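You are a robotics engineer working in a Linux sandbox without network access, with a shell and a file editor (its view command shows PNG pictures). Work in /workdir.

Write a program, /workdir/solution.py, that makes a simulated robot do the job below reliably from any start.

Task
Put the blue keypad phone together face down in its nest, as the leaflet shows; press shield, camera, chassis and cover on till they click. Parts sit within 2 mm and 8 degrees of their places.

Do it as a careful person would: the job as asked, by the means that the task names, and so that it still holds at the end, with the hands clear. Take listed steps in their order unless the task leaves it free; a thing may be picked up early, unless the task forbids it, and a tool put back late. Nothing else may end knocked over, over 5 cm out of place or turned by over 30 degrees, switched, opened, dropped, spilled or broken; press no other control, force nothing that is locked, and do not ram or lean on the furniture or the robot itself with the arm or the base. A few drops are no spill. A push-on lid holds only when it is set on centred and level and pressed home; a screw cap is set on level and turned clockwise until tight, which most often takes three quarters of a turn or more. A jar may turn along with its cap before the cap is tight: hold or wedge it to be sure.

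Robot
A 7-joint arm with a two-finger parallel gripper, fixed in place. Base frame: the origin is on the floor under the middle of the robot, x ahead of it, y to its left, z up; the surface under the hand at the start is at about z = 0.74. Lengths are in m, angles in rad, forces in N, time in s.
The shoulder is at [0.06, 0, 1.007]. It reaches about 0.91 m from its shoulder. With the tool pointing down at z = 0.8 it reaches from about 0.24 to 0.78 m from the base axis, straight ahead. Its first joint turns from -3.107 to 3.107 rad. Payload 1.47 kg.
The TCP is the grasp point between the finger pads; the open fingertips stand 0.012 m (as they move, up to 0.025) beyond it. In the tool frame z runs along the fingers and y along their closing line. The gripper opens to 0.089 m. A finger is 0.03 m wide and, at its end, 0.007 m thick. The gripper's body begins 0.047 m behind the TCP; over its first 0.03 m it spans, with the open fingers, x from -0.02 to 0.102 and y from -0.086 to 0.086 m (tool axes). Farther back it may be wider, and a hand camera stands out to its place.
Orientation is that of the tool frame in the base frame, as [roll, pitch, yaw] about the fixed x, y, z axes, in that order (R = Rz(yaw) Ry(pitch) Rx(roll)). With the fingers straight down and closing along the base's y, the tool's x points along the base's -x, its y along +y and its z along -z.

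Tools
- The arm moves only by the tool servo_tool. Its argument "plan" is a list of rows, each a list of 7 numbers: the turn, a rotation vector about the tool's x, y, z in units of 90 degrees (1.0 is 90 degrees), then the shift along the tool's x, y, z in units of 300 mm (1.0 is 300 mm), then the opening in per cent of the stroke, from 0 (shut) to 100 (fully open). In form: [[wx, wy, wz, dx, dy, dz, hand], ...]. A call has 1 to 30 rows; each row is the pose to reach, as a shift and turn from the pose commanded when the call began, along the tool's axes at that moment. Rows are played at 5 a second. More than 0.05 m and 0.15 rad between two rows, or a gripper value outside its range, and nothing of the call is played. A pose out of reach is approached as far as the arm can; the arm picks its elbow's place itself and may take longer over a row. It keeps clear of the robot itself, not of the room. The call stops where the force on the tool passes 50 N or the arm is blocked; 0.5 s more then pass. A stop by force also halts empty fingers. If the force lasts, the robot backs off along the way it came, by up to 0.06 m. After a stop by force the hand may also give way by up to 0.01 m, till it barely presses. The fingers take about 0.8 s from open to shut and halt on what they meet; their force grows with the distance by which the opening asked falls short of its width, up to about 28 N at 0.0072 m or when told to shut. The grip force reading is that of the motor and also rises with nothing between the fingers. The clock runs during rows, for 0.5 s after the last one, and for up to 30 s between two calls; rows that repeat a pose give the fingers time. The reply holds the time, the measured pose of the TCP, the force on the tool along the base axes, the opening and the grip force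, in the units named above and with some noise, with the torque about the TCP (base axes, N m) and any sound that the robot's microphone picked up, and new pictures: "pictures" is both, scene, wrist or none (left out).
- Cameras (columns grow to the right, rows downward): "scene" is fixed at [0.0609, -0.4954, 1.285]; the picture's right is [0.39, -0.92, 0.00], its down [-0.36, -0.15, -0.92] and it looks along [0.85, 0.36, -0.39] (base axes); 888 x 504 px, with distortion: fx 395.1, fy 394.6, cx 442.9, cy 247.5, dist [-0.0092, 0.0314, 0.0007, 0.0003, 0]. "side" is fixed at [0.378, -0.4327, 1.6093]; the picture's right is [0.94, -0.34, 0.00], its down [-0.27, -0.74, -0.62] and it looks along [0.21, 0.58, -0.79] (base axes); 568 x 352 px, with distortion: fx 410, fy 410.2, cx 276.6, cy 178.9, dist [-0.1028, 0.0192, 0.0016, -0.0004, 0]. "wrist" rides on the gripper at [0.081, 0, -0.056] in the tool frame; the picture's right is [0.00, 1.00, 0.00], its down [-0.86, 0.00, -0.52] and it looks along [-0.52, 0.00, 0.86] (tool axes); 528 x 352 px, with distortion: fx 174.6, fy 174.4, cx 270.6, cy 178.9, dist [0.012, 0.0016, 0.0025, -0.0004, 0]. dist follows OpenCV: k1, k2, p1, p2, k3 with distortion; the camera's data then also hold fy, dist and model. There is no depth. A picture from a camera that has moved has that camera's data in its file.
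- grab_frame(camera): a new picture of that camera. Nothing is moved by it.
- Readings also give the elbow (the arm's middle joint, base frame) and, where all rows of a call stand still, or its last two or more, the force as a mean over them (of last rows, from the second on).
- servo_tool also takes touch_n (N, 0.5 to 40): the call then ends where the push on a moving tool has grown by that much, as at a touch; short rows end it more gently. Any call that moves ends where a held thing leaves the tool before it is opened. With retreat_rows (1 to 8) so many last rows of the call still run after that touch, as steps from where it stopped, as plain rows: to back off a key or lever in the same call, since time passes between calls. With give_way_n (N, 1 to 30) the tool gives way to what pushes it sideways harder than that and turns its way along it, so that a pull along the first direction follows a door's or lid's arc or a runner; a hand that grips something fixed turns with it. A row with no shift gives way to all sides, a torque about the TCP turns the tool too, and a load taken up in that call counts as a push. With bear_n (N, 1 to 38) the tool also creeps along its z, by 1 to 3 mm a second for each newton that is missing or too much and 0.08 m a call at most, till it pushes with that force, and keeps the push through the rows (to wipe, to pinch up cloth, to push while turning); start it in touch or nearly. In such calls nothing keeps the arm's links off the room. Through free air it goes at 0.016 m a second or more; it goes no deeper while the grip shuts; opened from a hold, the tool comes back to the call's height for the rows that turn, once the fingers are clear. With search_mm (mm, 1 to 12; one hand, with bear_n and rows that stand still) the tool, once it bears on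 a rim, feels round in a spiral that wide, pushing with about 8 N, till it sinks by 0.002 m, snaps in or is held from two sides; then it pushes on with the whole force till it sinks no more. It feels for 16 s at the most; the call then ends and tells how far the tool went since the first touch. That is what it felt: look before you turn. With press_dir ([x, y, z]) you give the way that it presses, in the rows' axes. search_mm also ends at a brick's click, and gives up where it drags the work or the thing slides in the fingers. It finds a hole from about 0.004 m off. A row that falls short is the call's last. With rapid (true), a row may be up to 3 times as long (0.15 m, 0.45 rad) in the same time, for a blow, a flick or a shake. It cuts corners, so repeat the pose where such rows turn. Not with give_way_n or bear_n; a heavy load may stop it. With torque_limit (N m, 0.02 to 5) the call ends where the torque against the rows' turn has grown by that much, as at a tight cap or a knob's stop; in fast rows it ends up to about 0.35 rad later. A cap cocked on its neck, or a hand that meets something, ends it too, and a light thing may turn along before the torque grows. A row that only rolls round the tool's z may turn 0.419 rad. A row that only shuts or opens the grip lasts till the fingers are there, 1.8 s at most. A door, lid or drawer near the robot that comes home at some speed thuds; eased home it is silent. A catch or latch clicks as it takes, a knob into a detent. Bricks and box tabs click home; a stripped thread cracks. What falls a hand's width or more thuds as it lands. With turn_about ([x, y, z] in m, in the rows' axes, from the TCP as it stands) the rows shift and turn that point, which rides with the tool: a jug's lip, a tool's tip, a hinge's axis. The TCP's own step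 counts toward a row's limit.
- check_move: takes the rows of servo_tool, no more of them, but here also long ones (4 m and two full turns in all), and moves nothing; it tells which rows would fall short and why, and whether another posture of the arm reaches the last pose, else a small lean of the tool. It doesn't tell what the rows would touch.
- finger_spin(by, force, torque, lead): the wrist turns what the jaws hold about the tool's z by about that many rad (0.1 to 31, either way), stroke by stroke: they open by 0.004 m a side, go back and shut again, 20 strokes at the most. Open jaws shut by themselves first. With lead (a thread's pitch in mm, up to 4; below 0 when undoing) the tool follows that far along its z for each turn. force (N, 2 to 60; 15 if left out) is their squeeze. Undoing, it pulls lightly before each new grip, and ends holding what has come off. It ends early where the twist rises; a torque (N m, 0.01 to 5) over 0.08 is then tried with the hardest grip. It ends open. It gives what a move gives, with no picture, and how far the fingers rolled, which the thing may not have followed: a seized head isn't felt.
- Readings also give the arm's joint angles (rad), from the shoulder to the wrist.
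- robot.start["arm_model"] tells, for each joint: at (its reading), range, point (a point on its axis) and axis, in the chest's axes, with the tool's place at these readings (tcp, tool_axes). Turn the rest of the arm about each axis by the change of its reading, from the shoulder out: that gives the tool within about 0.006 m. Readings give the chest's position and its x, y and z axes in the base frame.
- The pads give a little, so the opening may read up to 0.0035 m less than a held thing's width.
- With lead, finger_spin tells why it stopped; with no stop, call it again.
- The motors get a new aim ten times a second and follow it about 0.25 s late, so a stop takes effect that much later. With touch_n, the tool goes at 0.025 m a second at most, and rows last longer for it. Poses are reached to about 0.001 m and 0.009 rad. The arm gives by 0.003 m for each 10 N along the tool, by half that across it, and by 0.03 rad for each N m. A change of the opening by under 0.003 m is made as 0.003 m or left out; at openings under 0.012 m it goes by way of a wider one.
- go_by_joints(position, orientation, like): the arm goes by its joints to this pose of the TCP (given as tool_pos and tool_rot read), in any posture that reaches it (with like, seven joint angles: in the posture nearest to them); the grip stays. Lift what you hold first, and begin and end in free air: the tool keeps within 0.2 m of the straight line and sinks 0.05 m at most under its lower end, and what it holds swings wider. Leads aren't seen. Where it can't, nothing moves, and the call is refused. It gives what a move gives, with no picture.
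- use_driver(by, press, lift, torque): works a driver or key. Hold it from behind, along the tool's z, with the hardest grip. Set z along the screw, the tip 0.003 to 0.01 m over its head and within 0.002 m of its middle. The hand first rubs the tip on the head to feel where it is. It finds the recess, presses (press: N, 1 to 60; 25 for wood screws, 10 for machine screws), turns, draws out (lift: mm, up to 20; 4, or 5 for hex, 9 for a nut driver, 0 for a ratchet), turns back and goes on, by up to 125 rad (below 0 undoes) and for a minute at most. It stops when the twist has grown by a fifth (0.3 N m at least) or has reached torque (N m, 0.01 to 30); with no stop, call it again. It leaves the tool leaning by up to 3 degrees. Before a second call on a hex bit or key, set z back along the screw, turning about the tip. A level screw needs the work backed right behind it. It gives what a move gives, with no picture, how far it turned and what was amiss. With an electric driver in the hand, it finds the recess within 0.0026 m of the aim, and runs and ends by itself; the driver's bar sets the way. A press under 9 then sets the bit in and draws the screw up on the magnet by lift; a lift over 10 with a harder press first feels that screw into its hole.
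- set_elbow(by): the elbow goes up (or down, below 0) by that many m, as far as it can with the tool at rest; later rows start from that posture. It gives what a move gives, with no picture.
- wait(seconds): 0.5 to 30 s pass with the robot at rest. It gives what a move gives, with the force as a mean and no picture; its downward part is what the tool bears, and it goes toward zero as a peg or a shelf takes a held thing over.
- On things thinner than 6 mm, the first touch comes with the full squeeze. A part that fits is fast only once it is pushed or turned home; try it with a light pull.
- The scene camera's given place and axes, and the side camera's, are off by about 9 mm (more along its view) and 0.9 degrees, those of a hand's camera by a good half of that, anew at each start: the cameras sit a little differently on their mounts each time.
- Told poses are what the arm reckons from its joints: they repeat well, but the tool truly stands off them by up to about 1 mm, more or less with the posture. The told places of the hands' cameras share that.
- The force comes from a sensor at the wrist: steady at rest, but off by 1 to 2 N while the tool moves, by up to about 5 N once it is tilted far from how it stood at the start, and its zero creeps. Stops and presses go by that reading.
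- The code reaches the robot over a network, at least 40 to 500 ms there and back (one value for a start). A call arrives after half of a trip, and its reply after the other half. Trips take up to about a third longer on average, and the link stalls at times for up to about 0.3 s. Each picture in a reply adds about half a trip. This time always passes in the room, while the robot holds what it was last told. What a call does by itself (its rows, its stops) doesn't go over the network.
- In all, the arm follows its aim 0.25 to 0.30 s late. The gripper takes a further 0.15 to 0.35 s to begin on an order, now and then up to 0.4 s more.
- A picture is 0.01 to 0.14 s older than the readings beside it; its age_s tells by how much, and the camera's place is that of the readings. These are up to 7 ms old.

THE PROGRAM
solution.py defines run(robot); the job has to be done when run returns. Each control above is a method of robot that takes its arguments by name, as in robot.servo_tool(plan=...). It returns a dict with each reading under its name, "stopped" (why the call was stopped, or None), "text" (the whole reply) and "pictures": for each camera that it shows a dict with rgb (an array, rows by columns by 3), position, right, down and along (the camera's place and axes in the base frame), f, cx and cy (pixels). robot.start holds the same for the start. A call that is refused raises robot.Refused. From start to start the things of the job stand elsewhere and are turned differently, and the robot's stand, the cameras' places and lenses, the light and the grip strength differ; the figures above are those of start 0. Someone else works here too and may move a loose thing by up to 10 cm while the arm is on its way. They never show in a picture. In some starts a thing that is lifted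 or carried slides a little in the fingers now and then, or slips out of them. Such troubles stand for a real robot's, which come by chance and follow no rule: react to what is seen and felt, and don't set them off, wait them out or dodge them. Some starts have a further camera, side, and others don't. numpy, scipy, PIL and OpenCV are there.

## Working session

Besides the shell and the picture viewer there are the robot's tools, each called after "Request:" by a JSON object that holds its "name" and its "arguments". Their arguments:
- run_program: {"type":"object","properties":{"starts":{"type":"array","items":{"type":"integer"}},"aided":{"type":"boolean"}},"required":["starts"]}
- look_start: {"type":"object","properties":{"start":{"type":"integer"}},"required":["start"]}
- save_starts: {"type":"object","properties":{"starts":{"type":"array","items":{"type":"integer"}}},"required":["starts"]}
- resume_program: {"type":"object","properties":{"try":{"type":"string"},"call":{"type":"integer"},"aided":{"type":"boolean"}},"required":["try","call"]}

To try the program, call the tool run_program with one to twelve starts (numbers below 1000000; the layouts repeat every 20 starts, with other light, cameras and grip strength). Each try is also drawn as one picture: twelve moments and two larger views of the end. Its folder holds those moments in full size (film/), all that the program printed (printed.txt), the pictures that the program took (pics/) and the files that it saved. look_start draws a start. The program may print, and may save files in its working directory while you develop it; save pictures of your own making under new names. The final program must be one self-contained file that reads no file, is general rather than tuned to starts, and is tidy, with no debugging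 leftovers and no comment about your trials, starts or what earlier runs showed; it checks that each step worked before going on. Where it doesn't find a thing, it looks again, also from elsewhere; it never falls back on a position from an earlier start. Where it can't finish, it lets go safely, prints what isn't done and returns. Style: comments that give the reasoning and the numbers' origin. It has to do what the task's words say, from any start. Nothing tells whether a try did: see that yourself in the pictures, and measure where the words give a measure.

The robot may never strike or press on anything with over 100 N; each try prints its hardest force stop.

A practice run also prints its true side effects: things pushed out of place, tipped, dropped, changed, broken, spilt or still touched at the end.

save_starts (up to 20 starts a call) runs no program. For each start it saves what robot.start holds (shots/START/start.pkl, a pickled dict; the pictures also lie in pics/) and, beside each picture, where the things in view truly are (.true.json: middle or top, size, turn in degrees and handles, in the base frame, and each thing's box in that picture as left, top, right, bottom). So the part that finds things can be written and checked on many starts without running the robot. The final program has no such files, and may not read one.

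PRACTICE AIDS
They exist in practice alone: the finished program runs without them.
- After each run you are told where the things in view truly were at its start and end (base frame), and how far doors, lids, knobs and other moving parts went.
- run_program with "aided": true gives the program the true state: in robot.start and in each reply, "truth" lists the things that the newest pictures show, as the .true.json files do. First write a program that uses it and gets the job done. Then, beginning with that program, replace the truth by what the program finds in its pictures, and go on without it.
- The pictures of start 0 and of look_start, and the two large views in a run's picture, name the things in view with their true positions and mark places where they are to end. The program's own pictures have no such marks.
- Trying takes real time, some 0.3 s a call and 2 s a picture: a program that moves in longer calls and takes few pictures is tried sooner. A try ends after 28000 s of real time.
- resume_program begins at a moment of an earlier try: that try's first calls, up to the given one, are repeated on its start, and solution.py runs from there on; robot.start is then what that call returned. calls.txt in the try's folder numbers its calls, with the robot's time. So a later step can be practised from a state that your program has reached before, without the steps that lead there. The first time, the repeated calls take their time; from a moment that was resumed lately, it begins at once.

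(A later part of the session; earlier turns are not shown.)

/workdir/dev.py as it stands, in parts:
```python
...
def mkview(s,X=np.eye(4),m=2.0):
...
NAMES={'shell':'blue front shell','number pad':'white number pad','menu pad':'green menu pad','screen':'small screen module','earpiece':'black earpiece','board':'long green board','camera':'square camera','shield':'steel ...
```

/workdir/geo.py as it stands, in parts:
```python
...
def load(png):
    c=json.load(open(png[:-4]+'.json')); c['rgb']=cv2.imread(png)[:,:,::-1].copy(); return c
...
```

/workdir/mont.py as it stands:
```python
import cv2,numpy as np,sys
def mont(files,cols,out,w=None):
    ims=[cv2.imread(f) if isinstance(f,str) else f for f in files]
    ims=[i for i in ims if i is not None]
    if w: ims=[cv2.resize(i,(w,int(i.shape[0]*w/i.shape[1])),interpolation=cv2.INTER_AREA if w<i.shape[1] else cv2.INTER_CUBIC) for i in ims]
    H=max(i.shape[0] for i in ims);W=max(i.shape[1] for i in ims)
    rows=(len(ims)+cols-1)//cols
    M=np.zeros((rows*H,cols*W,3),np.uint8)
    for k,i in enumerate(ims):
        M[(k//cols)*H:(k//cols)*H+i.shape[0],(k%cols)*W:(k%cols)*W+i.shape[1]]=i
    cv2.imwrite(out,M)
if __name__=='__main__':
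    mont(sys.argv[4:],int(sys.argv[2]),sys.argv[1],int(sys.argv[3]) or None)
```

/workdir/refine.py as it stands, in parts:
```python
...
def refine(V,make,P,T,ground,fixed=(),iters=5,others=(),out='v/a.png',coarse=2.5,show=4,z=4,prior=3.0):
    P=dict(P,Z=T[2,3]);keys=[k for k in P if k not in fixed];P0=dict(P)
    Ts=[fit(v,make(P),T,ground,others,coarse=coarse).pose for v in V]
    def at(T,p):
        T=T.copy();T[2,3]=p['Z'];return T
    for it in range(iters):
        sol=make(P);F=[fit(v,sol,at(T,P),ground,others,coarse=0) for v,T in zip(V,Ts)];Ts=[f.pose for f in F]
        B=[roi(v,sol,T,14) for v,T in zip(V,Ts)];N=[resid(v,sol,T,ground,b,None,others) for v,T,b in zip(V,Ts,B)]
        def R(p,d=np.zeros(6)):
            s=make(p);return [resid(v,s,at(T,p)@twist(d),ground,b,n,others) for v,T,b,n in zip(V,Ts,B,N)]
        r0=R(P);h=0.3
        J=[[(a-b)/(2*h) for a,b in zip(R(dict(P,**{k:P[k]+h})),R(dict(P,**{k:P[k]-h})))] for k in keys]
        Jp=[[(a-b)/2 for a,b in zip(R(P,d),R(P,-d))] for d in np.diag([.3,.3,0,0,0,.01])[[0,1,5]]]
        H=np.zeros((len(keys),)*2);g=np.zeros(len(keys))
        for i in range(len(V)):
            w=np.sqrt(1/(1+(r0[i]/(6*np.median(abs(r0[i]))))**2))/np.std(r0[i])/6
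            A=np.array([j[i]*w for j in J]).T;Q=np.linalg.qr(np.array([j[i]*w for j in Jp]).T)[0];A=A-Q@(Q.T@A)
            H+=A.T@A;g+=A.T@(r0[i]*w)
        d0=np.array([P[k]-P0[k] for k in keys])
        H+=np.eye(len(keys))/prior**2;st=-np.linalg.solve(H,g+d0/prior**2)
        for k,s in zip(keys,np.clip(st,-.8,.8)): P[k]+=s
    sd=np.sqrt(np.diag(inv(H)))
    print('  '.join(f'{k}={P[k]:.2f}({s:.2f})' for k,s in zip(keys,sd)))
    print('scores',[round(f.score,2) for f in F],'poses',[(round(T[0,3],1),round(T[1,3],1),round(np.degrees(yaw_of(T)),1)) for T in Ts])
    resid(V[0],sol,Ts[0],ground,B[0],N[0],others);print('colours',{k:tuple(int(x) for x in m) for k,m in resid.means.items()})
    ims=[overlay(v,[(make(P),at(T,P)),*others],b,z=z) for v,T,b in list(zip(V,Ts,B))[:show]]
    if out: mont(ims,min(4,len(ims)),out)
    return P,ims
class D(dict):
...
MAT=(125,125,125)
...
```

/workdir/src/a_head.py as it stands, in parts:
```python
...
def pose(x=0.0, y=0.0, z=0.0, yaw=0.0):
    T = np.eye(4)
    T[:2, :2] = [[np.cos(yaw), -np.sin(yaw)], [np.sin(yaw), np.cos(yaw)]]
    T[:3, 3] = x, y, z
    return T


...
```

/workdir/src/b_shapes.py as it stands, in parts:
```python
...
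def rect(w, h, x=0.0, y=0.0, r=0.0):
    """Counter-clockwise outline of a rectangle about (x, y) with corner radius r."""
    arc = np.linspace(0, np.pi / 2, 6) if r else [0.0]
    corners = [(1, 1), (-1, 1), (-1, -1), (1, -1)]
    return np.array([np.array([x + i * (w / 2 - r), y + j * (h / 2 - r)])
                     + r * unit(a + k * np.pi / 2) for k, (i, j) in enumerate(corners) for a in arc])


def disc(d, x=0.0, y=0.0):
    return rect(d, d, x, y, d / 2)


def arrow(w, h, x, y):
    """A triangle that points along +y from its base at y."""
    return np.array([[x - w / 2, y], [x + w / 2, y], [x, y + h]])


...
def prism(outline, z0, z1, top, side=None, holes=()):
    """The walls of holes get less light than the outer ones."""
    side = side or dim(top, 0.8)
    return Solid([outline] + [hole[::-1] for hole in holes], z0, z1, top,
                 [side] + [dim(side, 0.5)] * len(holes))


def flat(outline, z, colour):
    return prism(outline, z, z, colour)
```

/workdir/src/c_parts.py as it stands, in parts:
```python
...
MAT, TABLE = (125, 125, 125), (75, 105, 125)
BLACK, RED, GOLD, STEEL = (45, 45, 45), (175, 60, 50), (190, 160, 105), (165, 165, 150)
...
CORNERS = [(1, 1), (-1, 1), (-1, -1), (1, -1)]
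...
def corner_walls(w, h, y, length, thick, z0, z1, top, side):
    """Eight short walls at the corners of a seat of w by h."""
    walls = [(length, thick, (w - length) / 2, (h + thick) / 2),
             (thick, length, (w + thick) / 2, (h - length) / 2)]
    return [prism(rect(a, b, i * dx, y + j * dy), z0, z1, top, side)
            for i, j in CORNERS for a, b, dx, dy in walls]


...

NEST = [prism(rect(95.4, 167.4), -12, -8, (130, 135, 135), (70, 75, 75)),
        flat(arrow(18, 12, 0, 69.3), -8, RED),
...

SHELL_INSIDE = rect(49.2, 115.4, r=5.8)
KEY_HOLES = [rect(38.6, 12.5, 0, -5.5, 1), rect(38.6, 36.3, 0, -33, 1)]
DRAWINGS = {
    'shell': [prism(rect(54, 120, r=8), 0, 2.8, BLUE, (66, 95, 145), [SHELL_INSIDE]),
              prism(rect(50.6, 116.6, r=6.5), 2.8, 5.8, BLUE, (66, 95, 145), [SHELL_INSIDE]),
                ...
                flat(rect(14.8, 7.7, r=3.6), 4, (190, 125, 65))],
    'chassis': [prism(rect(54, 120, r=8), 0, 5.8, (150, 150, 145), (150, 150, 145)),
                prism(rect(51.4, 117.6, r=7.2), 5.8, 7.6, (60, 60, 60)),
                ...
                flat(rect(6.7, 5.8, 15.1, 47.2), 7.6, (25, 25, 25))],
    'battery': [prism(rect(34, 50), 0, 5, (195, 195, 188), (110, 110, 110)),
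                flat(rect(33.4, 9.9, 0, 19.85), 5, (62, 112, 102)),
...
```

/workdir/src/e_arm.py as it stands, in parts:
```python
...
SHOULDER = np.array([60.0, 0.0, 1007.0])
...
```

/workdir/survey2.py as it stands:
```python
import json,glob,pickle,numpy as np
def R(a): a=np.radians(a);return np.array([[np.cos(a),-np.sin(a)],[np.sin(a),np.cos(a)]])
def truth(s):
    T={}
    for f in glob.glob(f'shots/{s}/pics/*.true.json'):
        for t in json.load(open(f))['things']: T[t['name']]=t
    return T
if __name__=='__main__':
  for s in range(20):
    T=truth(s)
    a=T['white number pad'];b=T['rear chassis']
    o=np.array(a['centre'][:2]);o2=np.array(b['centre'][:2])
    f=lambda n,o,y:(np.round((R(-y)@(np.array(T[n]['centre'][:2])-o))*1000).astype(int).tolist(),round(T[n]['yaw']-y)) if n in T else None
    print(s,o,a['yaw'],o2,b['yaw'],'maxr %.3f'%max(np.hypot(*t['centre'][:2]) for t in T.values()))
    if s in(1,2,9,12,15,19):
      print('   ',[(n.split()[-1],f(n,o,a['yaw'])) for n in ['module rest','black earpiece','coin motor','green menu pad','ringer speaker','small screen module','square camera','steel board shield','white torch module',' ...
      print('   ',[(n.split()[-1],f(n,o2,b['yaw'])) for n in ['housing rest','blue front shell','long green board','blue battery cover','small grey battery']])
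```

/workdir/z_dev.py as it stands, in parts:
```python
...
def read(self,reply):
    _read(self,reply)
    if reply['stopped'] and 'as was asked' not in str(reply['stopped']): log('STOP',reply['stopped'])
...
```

```bash
cd /workdir && sed -i 's/fit(v,make(P)/fit([v],make(P)/; s/fit(v,sol,at/fit([v],sol,at/' refine.py && cat > t4.py <<'E'
import refine as RF, dev2, numpy as np
from refine import *
X=np.load('X012.npy')
G=lambda n:[mkview(s,X) for s in L if s['tag']==n]
V=lambda r,cs:[dev2.V(r,c,X) for c in cs]
CREAM=dev.CREAM
def nest(p):
    p=D(p)
    return [prism(rect(p.bw,p.bh),p.fz,p.bz,(130,135,135),(70,75,75)),flat(arrow(p.aw,p.ah,0,p.ay),p.bz,RED),
        *[flat(disc(6.8,p.sx*i,p.sy*j),p.sz,STEEL) for i,j in CORNERS],
        prism(rect(p.kw,p.kh),p.bz,p.kz,CREAM,(130,125,110)),
        *corner_walls(p.iw,p.ih,0,p.l,p.t,p.kz,p.wz,(191,186,166),(130,125,110))]
P=dict(bw=95.4,bh=167.4,fz=-13.5,bz=-8.7,aw=18,ah=12,ay=69.3,sx=40.2,sy=76.4,sz=-7.7,kw=63.6,kh=129.6,kz=0,iw=56,ih=121.8,l=22.4,t=3.3,wz=3.5)
vs=V('012',[5,7,9,11,13])+G('nest')
print(len(vs))
refine(vs,nest,P,pose(639.3,-3.96,754.9,-np.pi/2),TABLE,fixed=('Z',),iters=4,out=None)
def chassis(p):
    p=D(p)
    well=rect(p.ww,p.wh,0,p.wy)
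    return [prism(rect(p.w,p.h,r=8),0,p.z1,(150,150,145),(150,150,145),[well]),
            prism(rect(p.w2,p.h2,r=7.2),p.z1,p.z2,(60,60,60),(60,60,60),[well]),
            flat(well,p.wz,(52,52,52)),flat(rect(p.sw,p.sh,0,p.sy),p.wz,(75,75,75)),flat(rect(p.cw,p.ch,0,p.cy),p.wz,(25,25,25)),
            flat(rect(p.lw,p.lh,0,p.ly),p.z2,(230,230,215)),flat(rect(22,6.5,0,p.ly),p.z2,(165,165,155)),
            flat(rect(6.7,6.7,0,p.ky),p.z2,(25,25,25)),flat(rect(6.7,5.8,15.1,p.ky),p.z2,(25,25,25))]
def chassis(p):
    p=D(p)
    well=rect(p.ww,p.wh,0,p.wy)
    return [prism(rect(p.w,p.h,r=8),0,p.z1,(150,150,145),(150,150,145),[rect(p.w2,p.h2,r=7.2)]),
            prism(rect(p.w2,p.h2,r=7.2),p.wz,p.z2,(60,60,60),(60,60,60),[well]),
            flat(well,p.wz,(52,52,52)),flat(rect(p.sw,p.sh,0,p.sy),p.wz,(75,75,75)),flat(rect(p.cw,p.ch,0,p.cy),p.wz,(25,25,25)),
            flat(rect(p.lw,p.lh,0,p.ly),p.z2,(230,230,215)),flat(rect(22,6.5,0,p.ly),p.z2,(165,165,155)),
            flat(rect(6.7,6.7,0,p.ky),p.z2,(25,25,25)),flat(rect(6.7,5.8,15.1,p.ky),p.z2,(25,25,25))]
P=dict(w=54,h=120,z1=5.8,w2=51.4,h2=117.6,z2=7.6,ww=35.6,wh=51.6,wy=-9,wz=4.9,sw=28,sh=18.5,sy=-9,cw=13,ch=5,cy=11.3,lw=29.6,lh=11.8,ly=26.4,ky=47.2)
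vs=V('012',[407,409])+V('008',[464,466])+G('rear chassis')
print(len(vs))
refine(vs,chassis,P,pose(535.6,237.2,753.9,np.radians(-100)),MAT,fixed=('Z',),iters=4,out='/tmp/m.png',z=2.5,coarse=4)
E
python t4.py
```

```text
14
bw=95.26(0.03)  bh=167.44(0.04)  fz=-13.50(3.00)  bz=-8.60(0.03)  aw=18.01(0.18)  ah=11.89(0.11)  ay=69.32(0.05)  sx=39.86(0.11)  sy=75.94(0.13)  sz=-6.58(0.19)  kw=63.66(0.03)  kh=129.57(0.06)  kz=-0.35(0.05)  iw=55.80(0.03)  ih=121.68(0.04)  l=22.47(0.04)  t=3.51(0.02)  wz=3.58(0.04)
scores [0.78, 0.66, 0.73, 0.78, 0.73, 0.66, 0.74, 0.64, 0.59, 0.67, 0.65, 0.75, 0.67, 0.64] poses [(639.0, -4.1, -89.9), (639.4, -3.9, -89.9), (639.3, -4.0, -89.9), (639.3, -3.9, -89.9), (639.6, -4.0, -89.9), (639.3, -3.7, -89.9), (639.2, -3.9, -89.9), (639.7, -3.6, -90.0), (639.4, -3.6, -89.9), (639.3, -3.6, -89.9), (639.2, -3.7, -89.9), (639.3, -3.7, -89.9), (639.3, -4.1, -90.0), (639.2, -3.6, -90.0)]
colours {(75, 105, 125): (70, 98, 115), (130, 135, 135): (109, 114, 111), (175, 60, 50): (121, 42, 37), (165, 165, 150): (130, 130, 118), (190, 185, 165): (179, 176, 159), (191, 186, 166): (179, 176, 161)}
8
w=53.69(0.04)  h=120.09(0.06)  z1=5.90(0.05)  w2=51.09(0.03)  h2=117.69(0.05)  z2=7.53(0.03)  ww=36.25(0.09)  wh=52.99(0.10)  wy=-9.40(0.06)  wz=4.54(0.15)  sw=28.32(0.24)  sh=19.11(0.20)  sy=-9.77(0.12)  cw=13.30(0.27)  ch=5.67(0.18)  cy=10.65(0.11)  lw=29.37(0.03)  lh=11.63(0.02)  ly=26.23(0.02)  ky=47.02(0.06)
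scores [0.76, 0.81, 0.67, 0.81, 0.81, 0.65, 0.74, 0.77] poses [(535.6, 237.2, -100.0), (535.4, 237.3, -100.0), (536.2, 237.4, -100.0), (535.6, 237.4, -100.1), (535.8, 237.2, -100.0), (536.3, 237.4, -100.0), (536.2, 237.2, -100.0), (536.4, 237.2, -100.0)]
colours {(125, 125, 125): (85, 93, 90), (150, 150, 145): (118, 118, 113), (52, 52, 52): (31, 31, 29), (75, 75, 75): (36, 36, 35), (25, 25, 25): (11, 11, 11), (60, 60, 60): (44, 44, 43), (30, 30, 30): (15, 15, 13), (230, 230, 215): (177, 176, 163), (165, 165, 155): (138, 136, 130)}
```

View /tmp/m.png

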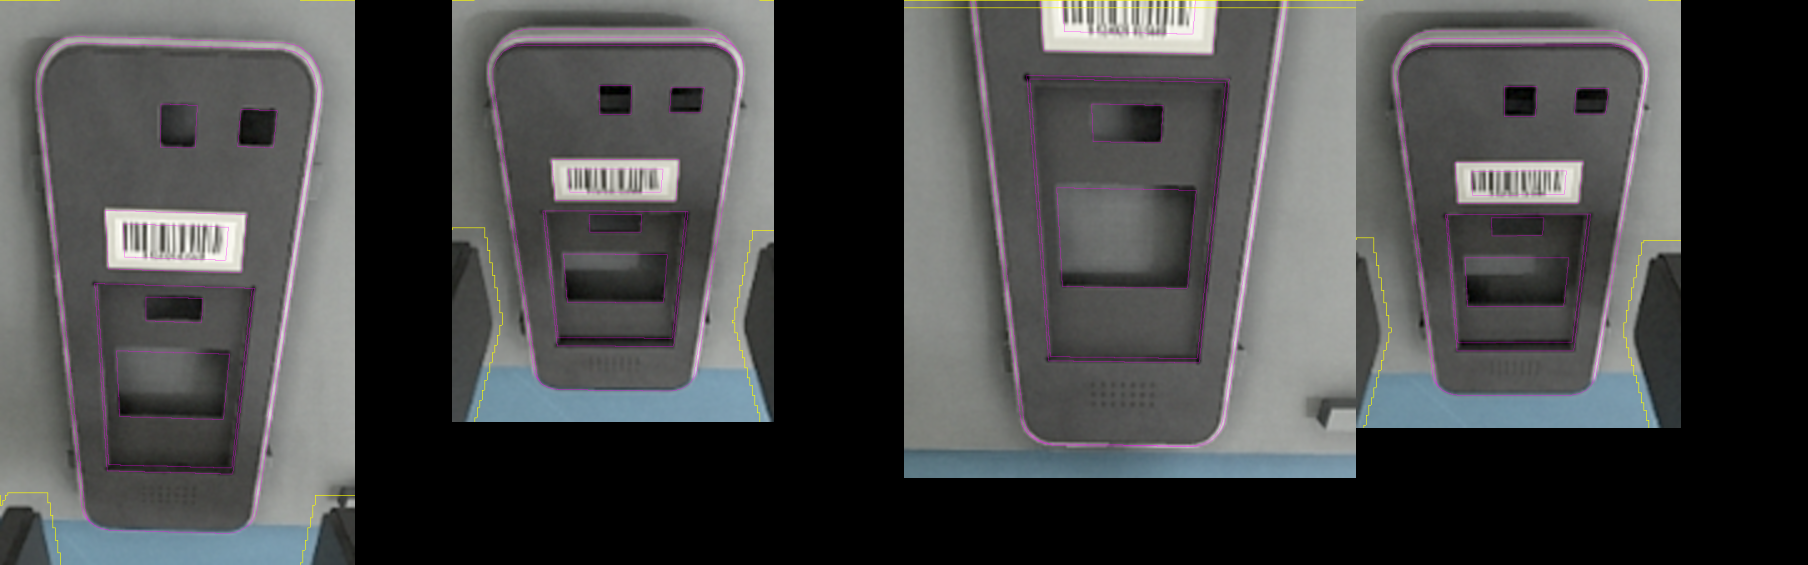

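```bash
cd /workdir && python - <<'E'
s=open('/workdir/src/c_parts.py').read()
a=s.index('NEST = [');b=s.index('SHELL_INSIDE =')
s=s[:a]+'''NEST = [prism(rect(95.3, 167.4), -13.5, -8.6, (130, 135, 135), (70, 75, 75)),
        flat(arrow(18, 12, 0, 69.3), -8.6, RED),
        *[flat(disc(6.8, 39.9 * i, 76 * j), -6.6, STEEL) for i, j in CORNERS],
        prism(rect(63.7, 129.6), -8.6, -0.3, CREAM, (130, 125, 110)),
        *corner_walls(55.8, 121.7, 0, 22.5, 3.5, -0.3, 3.6, (191, 186, 166), (130, 125, 110))]

'''+s[b:]
s=s.replace("""KEY_HOLES = [rect(38.6, 12.5, 0, -5.5, 1), rect(38.6, 36.3, 0, -33, 1)]
""","""KEY_HOLES = [rect(38.6, 12.5, 0, -5.5, 1), rect(38.6, 36.3, 0, -33, 1)]
DECK, WELL = rect(51.1, 117.7, r=7.2), rect(36, 52.6, 0, -9.2)
""")
a=s.index("    'chassis': [");b=s.index("    'battery': [")
s=s[:a]+'''    'chassis': [prism(rect(53.7, 120, r=8), 0, 5.9, (150, 150, 145), (150, 150, 145), [DECK]),
                prism(DECK, 4.6, 7.5, (60, 60, 60), (60, 60, 60), [WELL]), flat(WELL, 4.6, (50, 50, 50)),
                flat(rect(28.3, 19.1, 0, -9.6), 4.6, (70, 70, 70)),
                flat(rect(29.4, 11.6, 0, 26.2), 7.5, (230, 230, 215)),
                flat(rect(22, 6.5, 0, 26.2), 7.5, (165, 165, 155)),
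                flat(rect(6.7, 6.7, 0, 47), 7.5, (25, 25, 25)),
                flat(rect(6.7, 5.8, 15.1, 47), 7.5, (25, 25, 25))],
'''+s[b:]
open('/workdir/src/c_parts.py','w').write(s)
E
python t2.py | head -6; cat > t5.py <<'E'
from dev2 import *
from survey2 import truth
import z_names
N=pickle.load(open('nests.pkl','rb'))
print(type(N), N[0] if not isinstance(N,dict) else list(N.items())[0])
for s in range(20):
    Tr=truth(s);out=[]
    for n,full in z_names.NAMES.items():
        if full not in Tr: continue
        t=Tr[full];c=np.array(t['centre'][:2])*1000;r=np.linalg.norm(c-SHOULDER[:2])
        b=np.degrees(np.arctan2(c[1],c[0]-60))
        if r>700: out.append('%s %.0f (%+.0f)'%(n,r,(t['yaw']+90-b+180)%360-180))
    print(s,out)
E
grep '^NAMES' dev.py > z_names.py; python t5.py
```

```text
[3, 5, 7, 9, 11, 13, 20, 22, 24, 26, 28, 30, 34, 37, 44, 47, 49, 57, 59, 63, 66, 69, 72, 74]
754.9 [-1.83 -2.4   6.6 ] [ 0.3  -0.33 -0.2 ] [639.3   -3.97] cost 24.6
    [-0.36 -0.    0.8  -0.7   0.23  0.21 -0.44  0.02  0.19  0.98 -0.37  0.47  0.2   0.29  0.39] 0.1277439127839519
754.4 [-1.83 -2.64  7.02] [ 0.29 -0.33 -0.2 ] [639.35  -3.98] cost 21.8
    [-0.85 -0.47  0.32 -1.16 -0.21 -0.26 -0.87 -0.47 -0.28  0.54 -0.8  -0.   -0.28 -0.19 -0.1 ] -0.3390819212392671
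753.9 [-1.83 -2.9   7.45] [ 0.27 -0.33 -0.2 ] [639.38  -3.98] cost 21.3
<class 'dict'> (0, array([[ -0.  ,   1.  ,  -0.  , 651.43],
       [ -1.  ,  -0.  ,  -0.  ,  98.46],
       [ -0.  ,   0.  ,   1.  , 753.  ],
       [  0.  ,   0.  ,   0.  ,   1.  ]]))
0 ['battery 724 (-15)', 'cover 766 (+66)']
1 ['number pad 757 (+8)', 'screen 750 (+2)', 'board 701 (-39)', 'shield 771 (+14)', 'battery 733 (-22)', 'cover 789 (+59)']
2 []
3 ['shield 705 (+26)', 'cover 748 (+61)']
4 ['shield 731 (+28)', 'battery 726 (-17)', 'cover 775 (+64)']
5 ['number pad 705 (+10)', 'shield 721 (+16)', 'cover 721 (+59)']
6 ['number pad 705 (+16)', 'board 734 (-55)', 'shield 730 (+22)', 'battery 703 (-38)', 'cover 790 (+45)']
7 ['number pad 751 (+7)', 'screen 745 (+2)', 'shield 763 (+13)', 'battery 786 (-5)', 'cover 808 (+76)']
8 []
9 ['shield 742 (+40)']
10 []
11 []
12 ['board 704 (-34)', 'battery 748 (-18)', 'cover 798 (+63)']
13 ['cover 729 (+67)']
14 []
15 ['number pad 716 (+25)', 'shield 752 (+30)', 'battery 778 (-9)', 'cover 809 (+72)']
16 ['board 716 (-31)', 'battery 773 (-15)', 'cover 816 (+66)']
17 ['number pad 725 (+24)', 'shield 760 (+30)', 'battery 700 (+1)', 'cover 711 (+80)']
18 ['cover 722 (+64)']
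19 ['board 710 (-51)', 'shield 711 (+15)', 'cover 774 (+48)']
```

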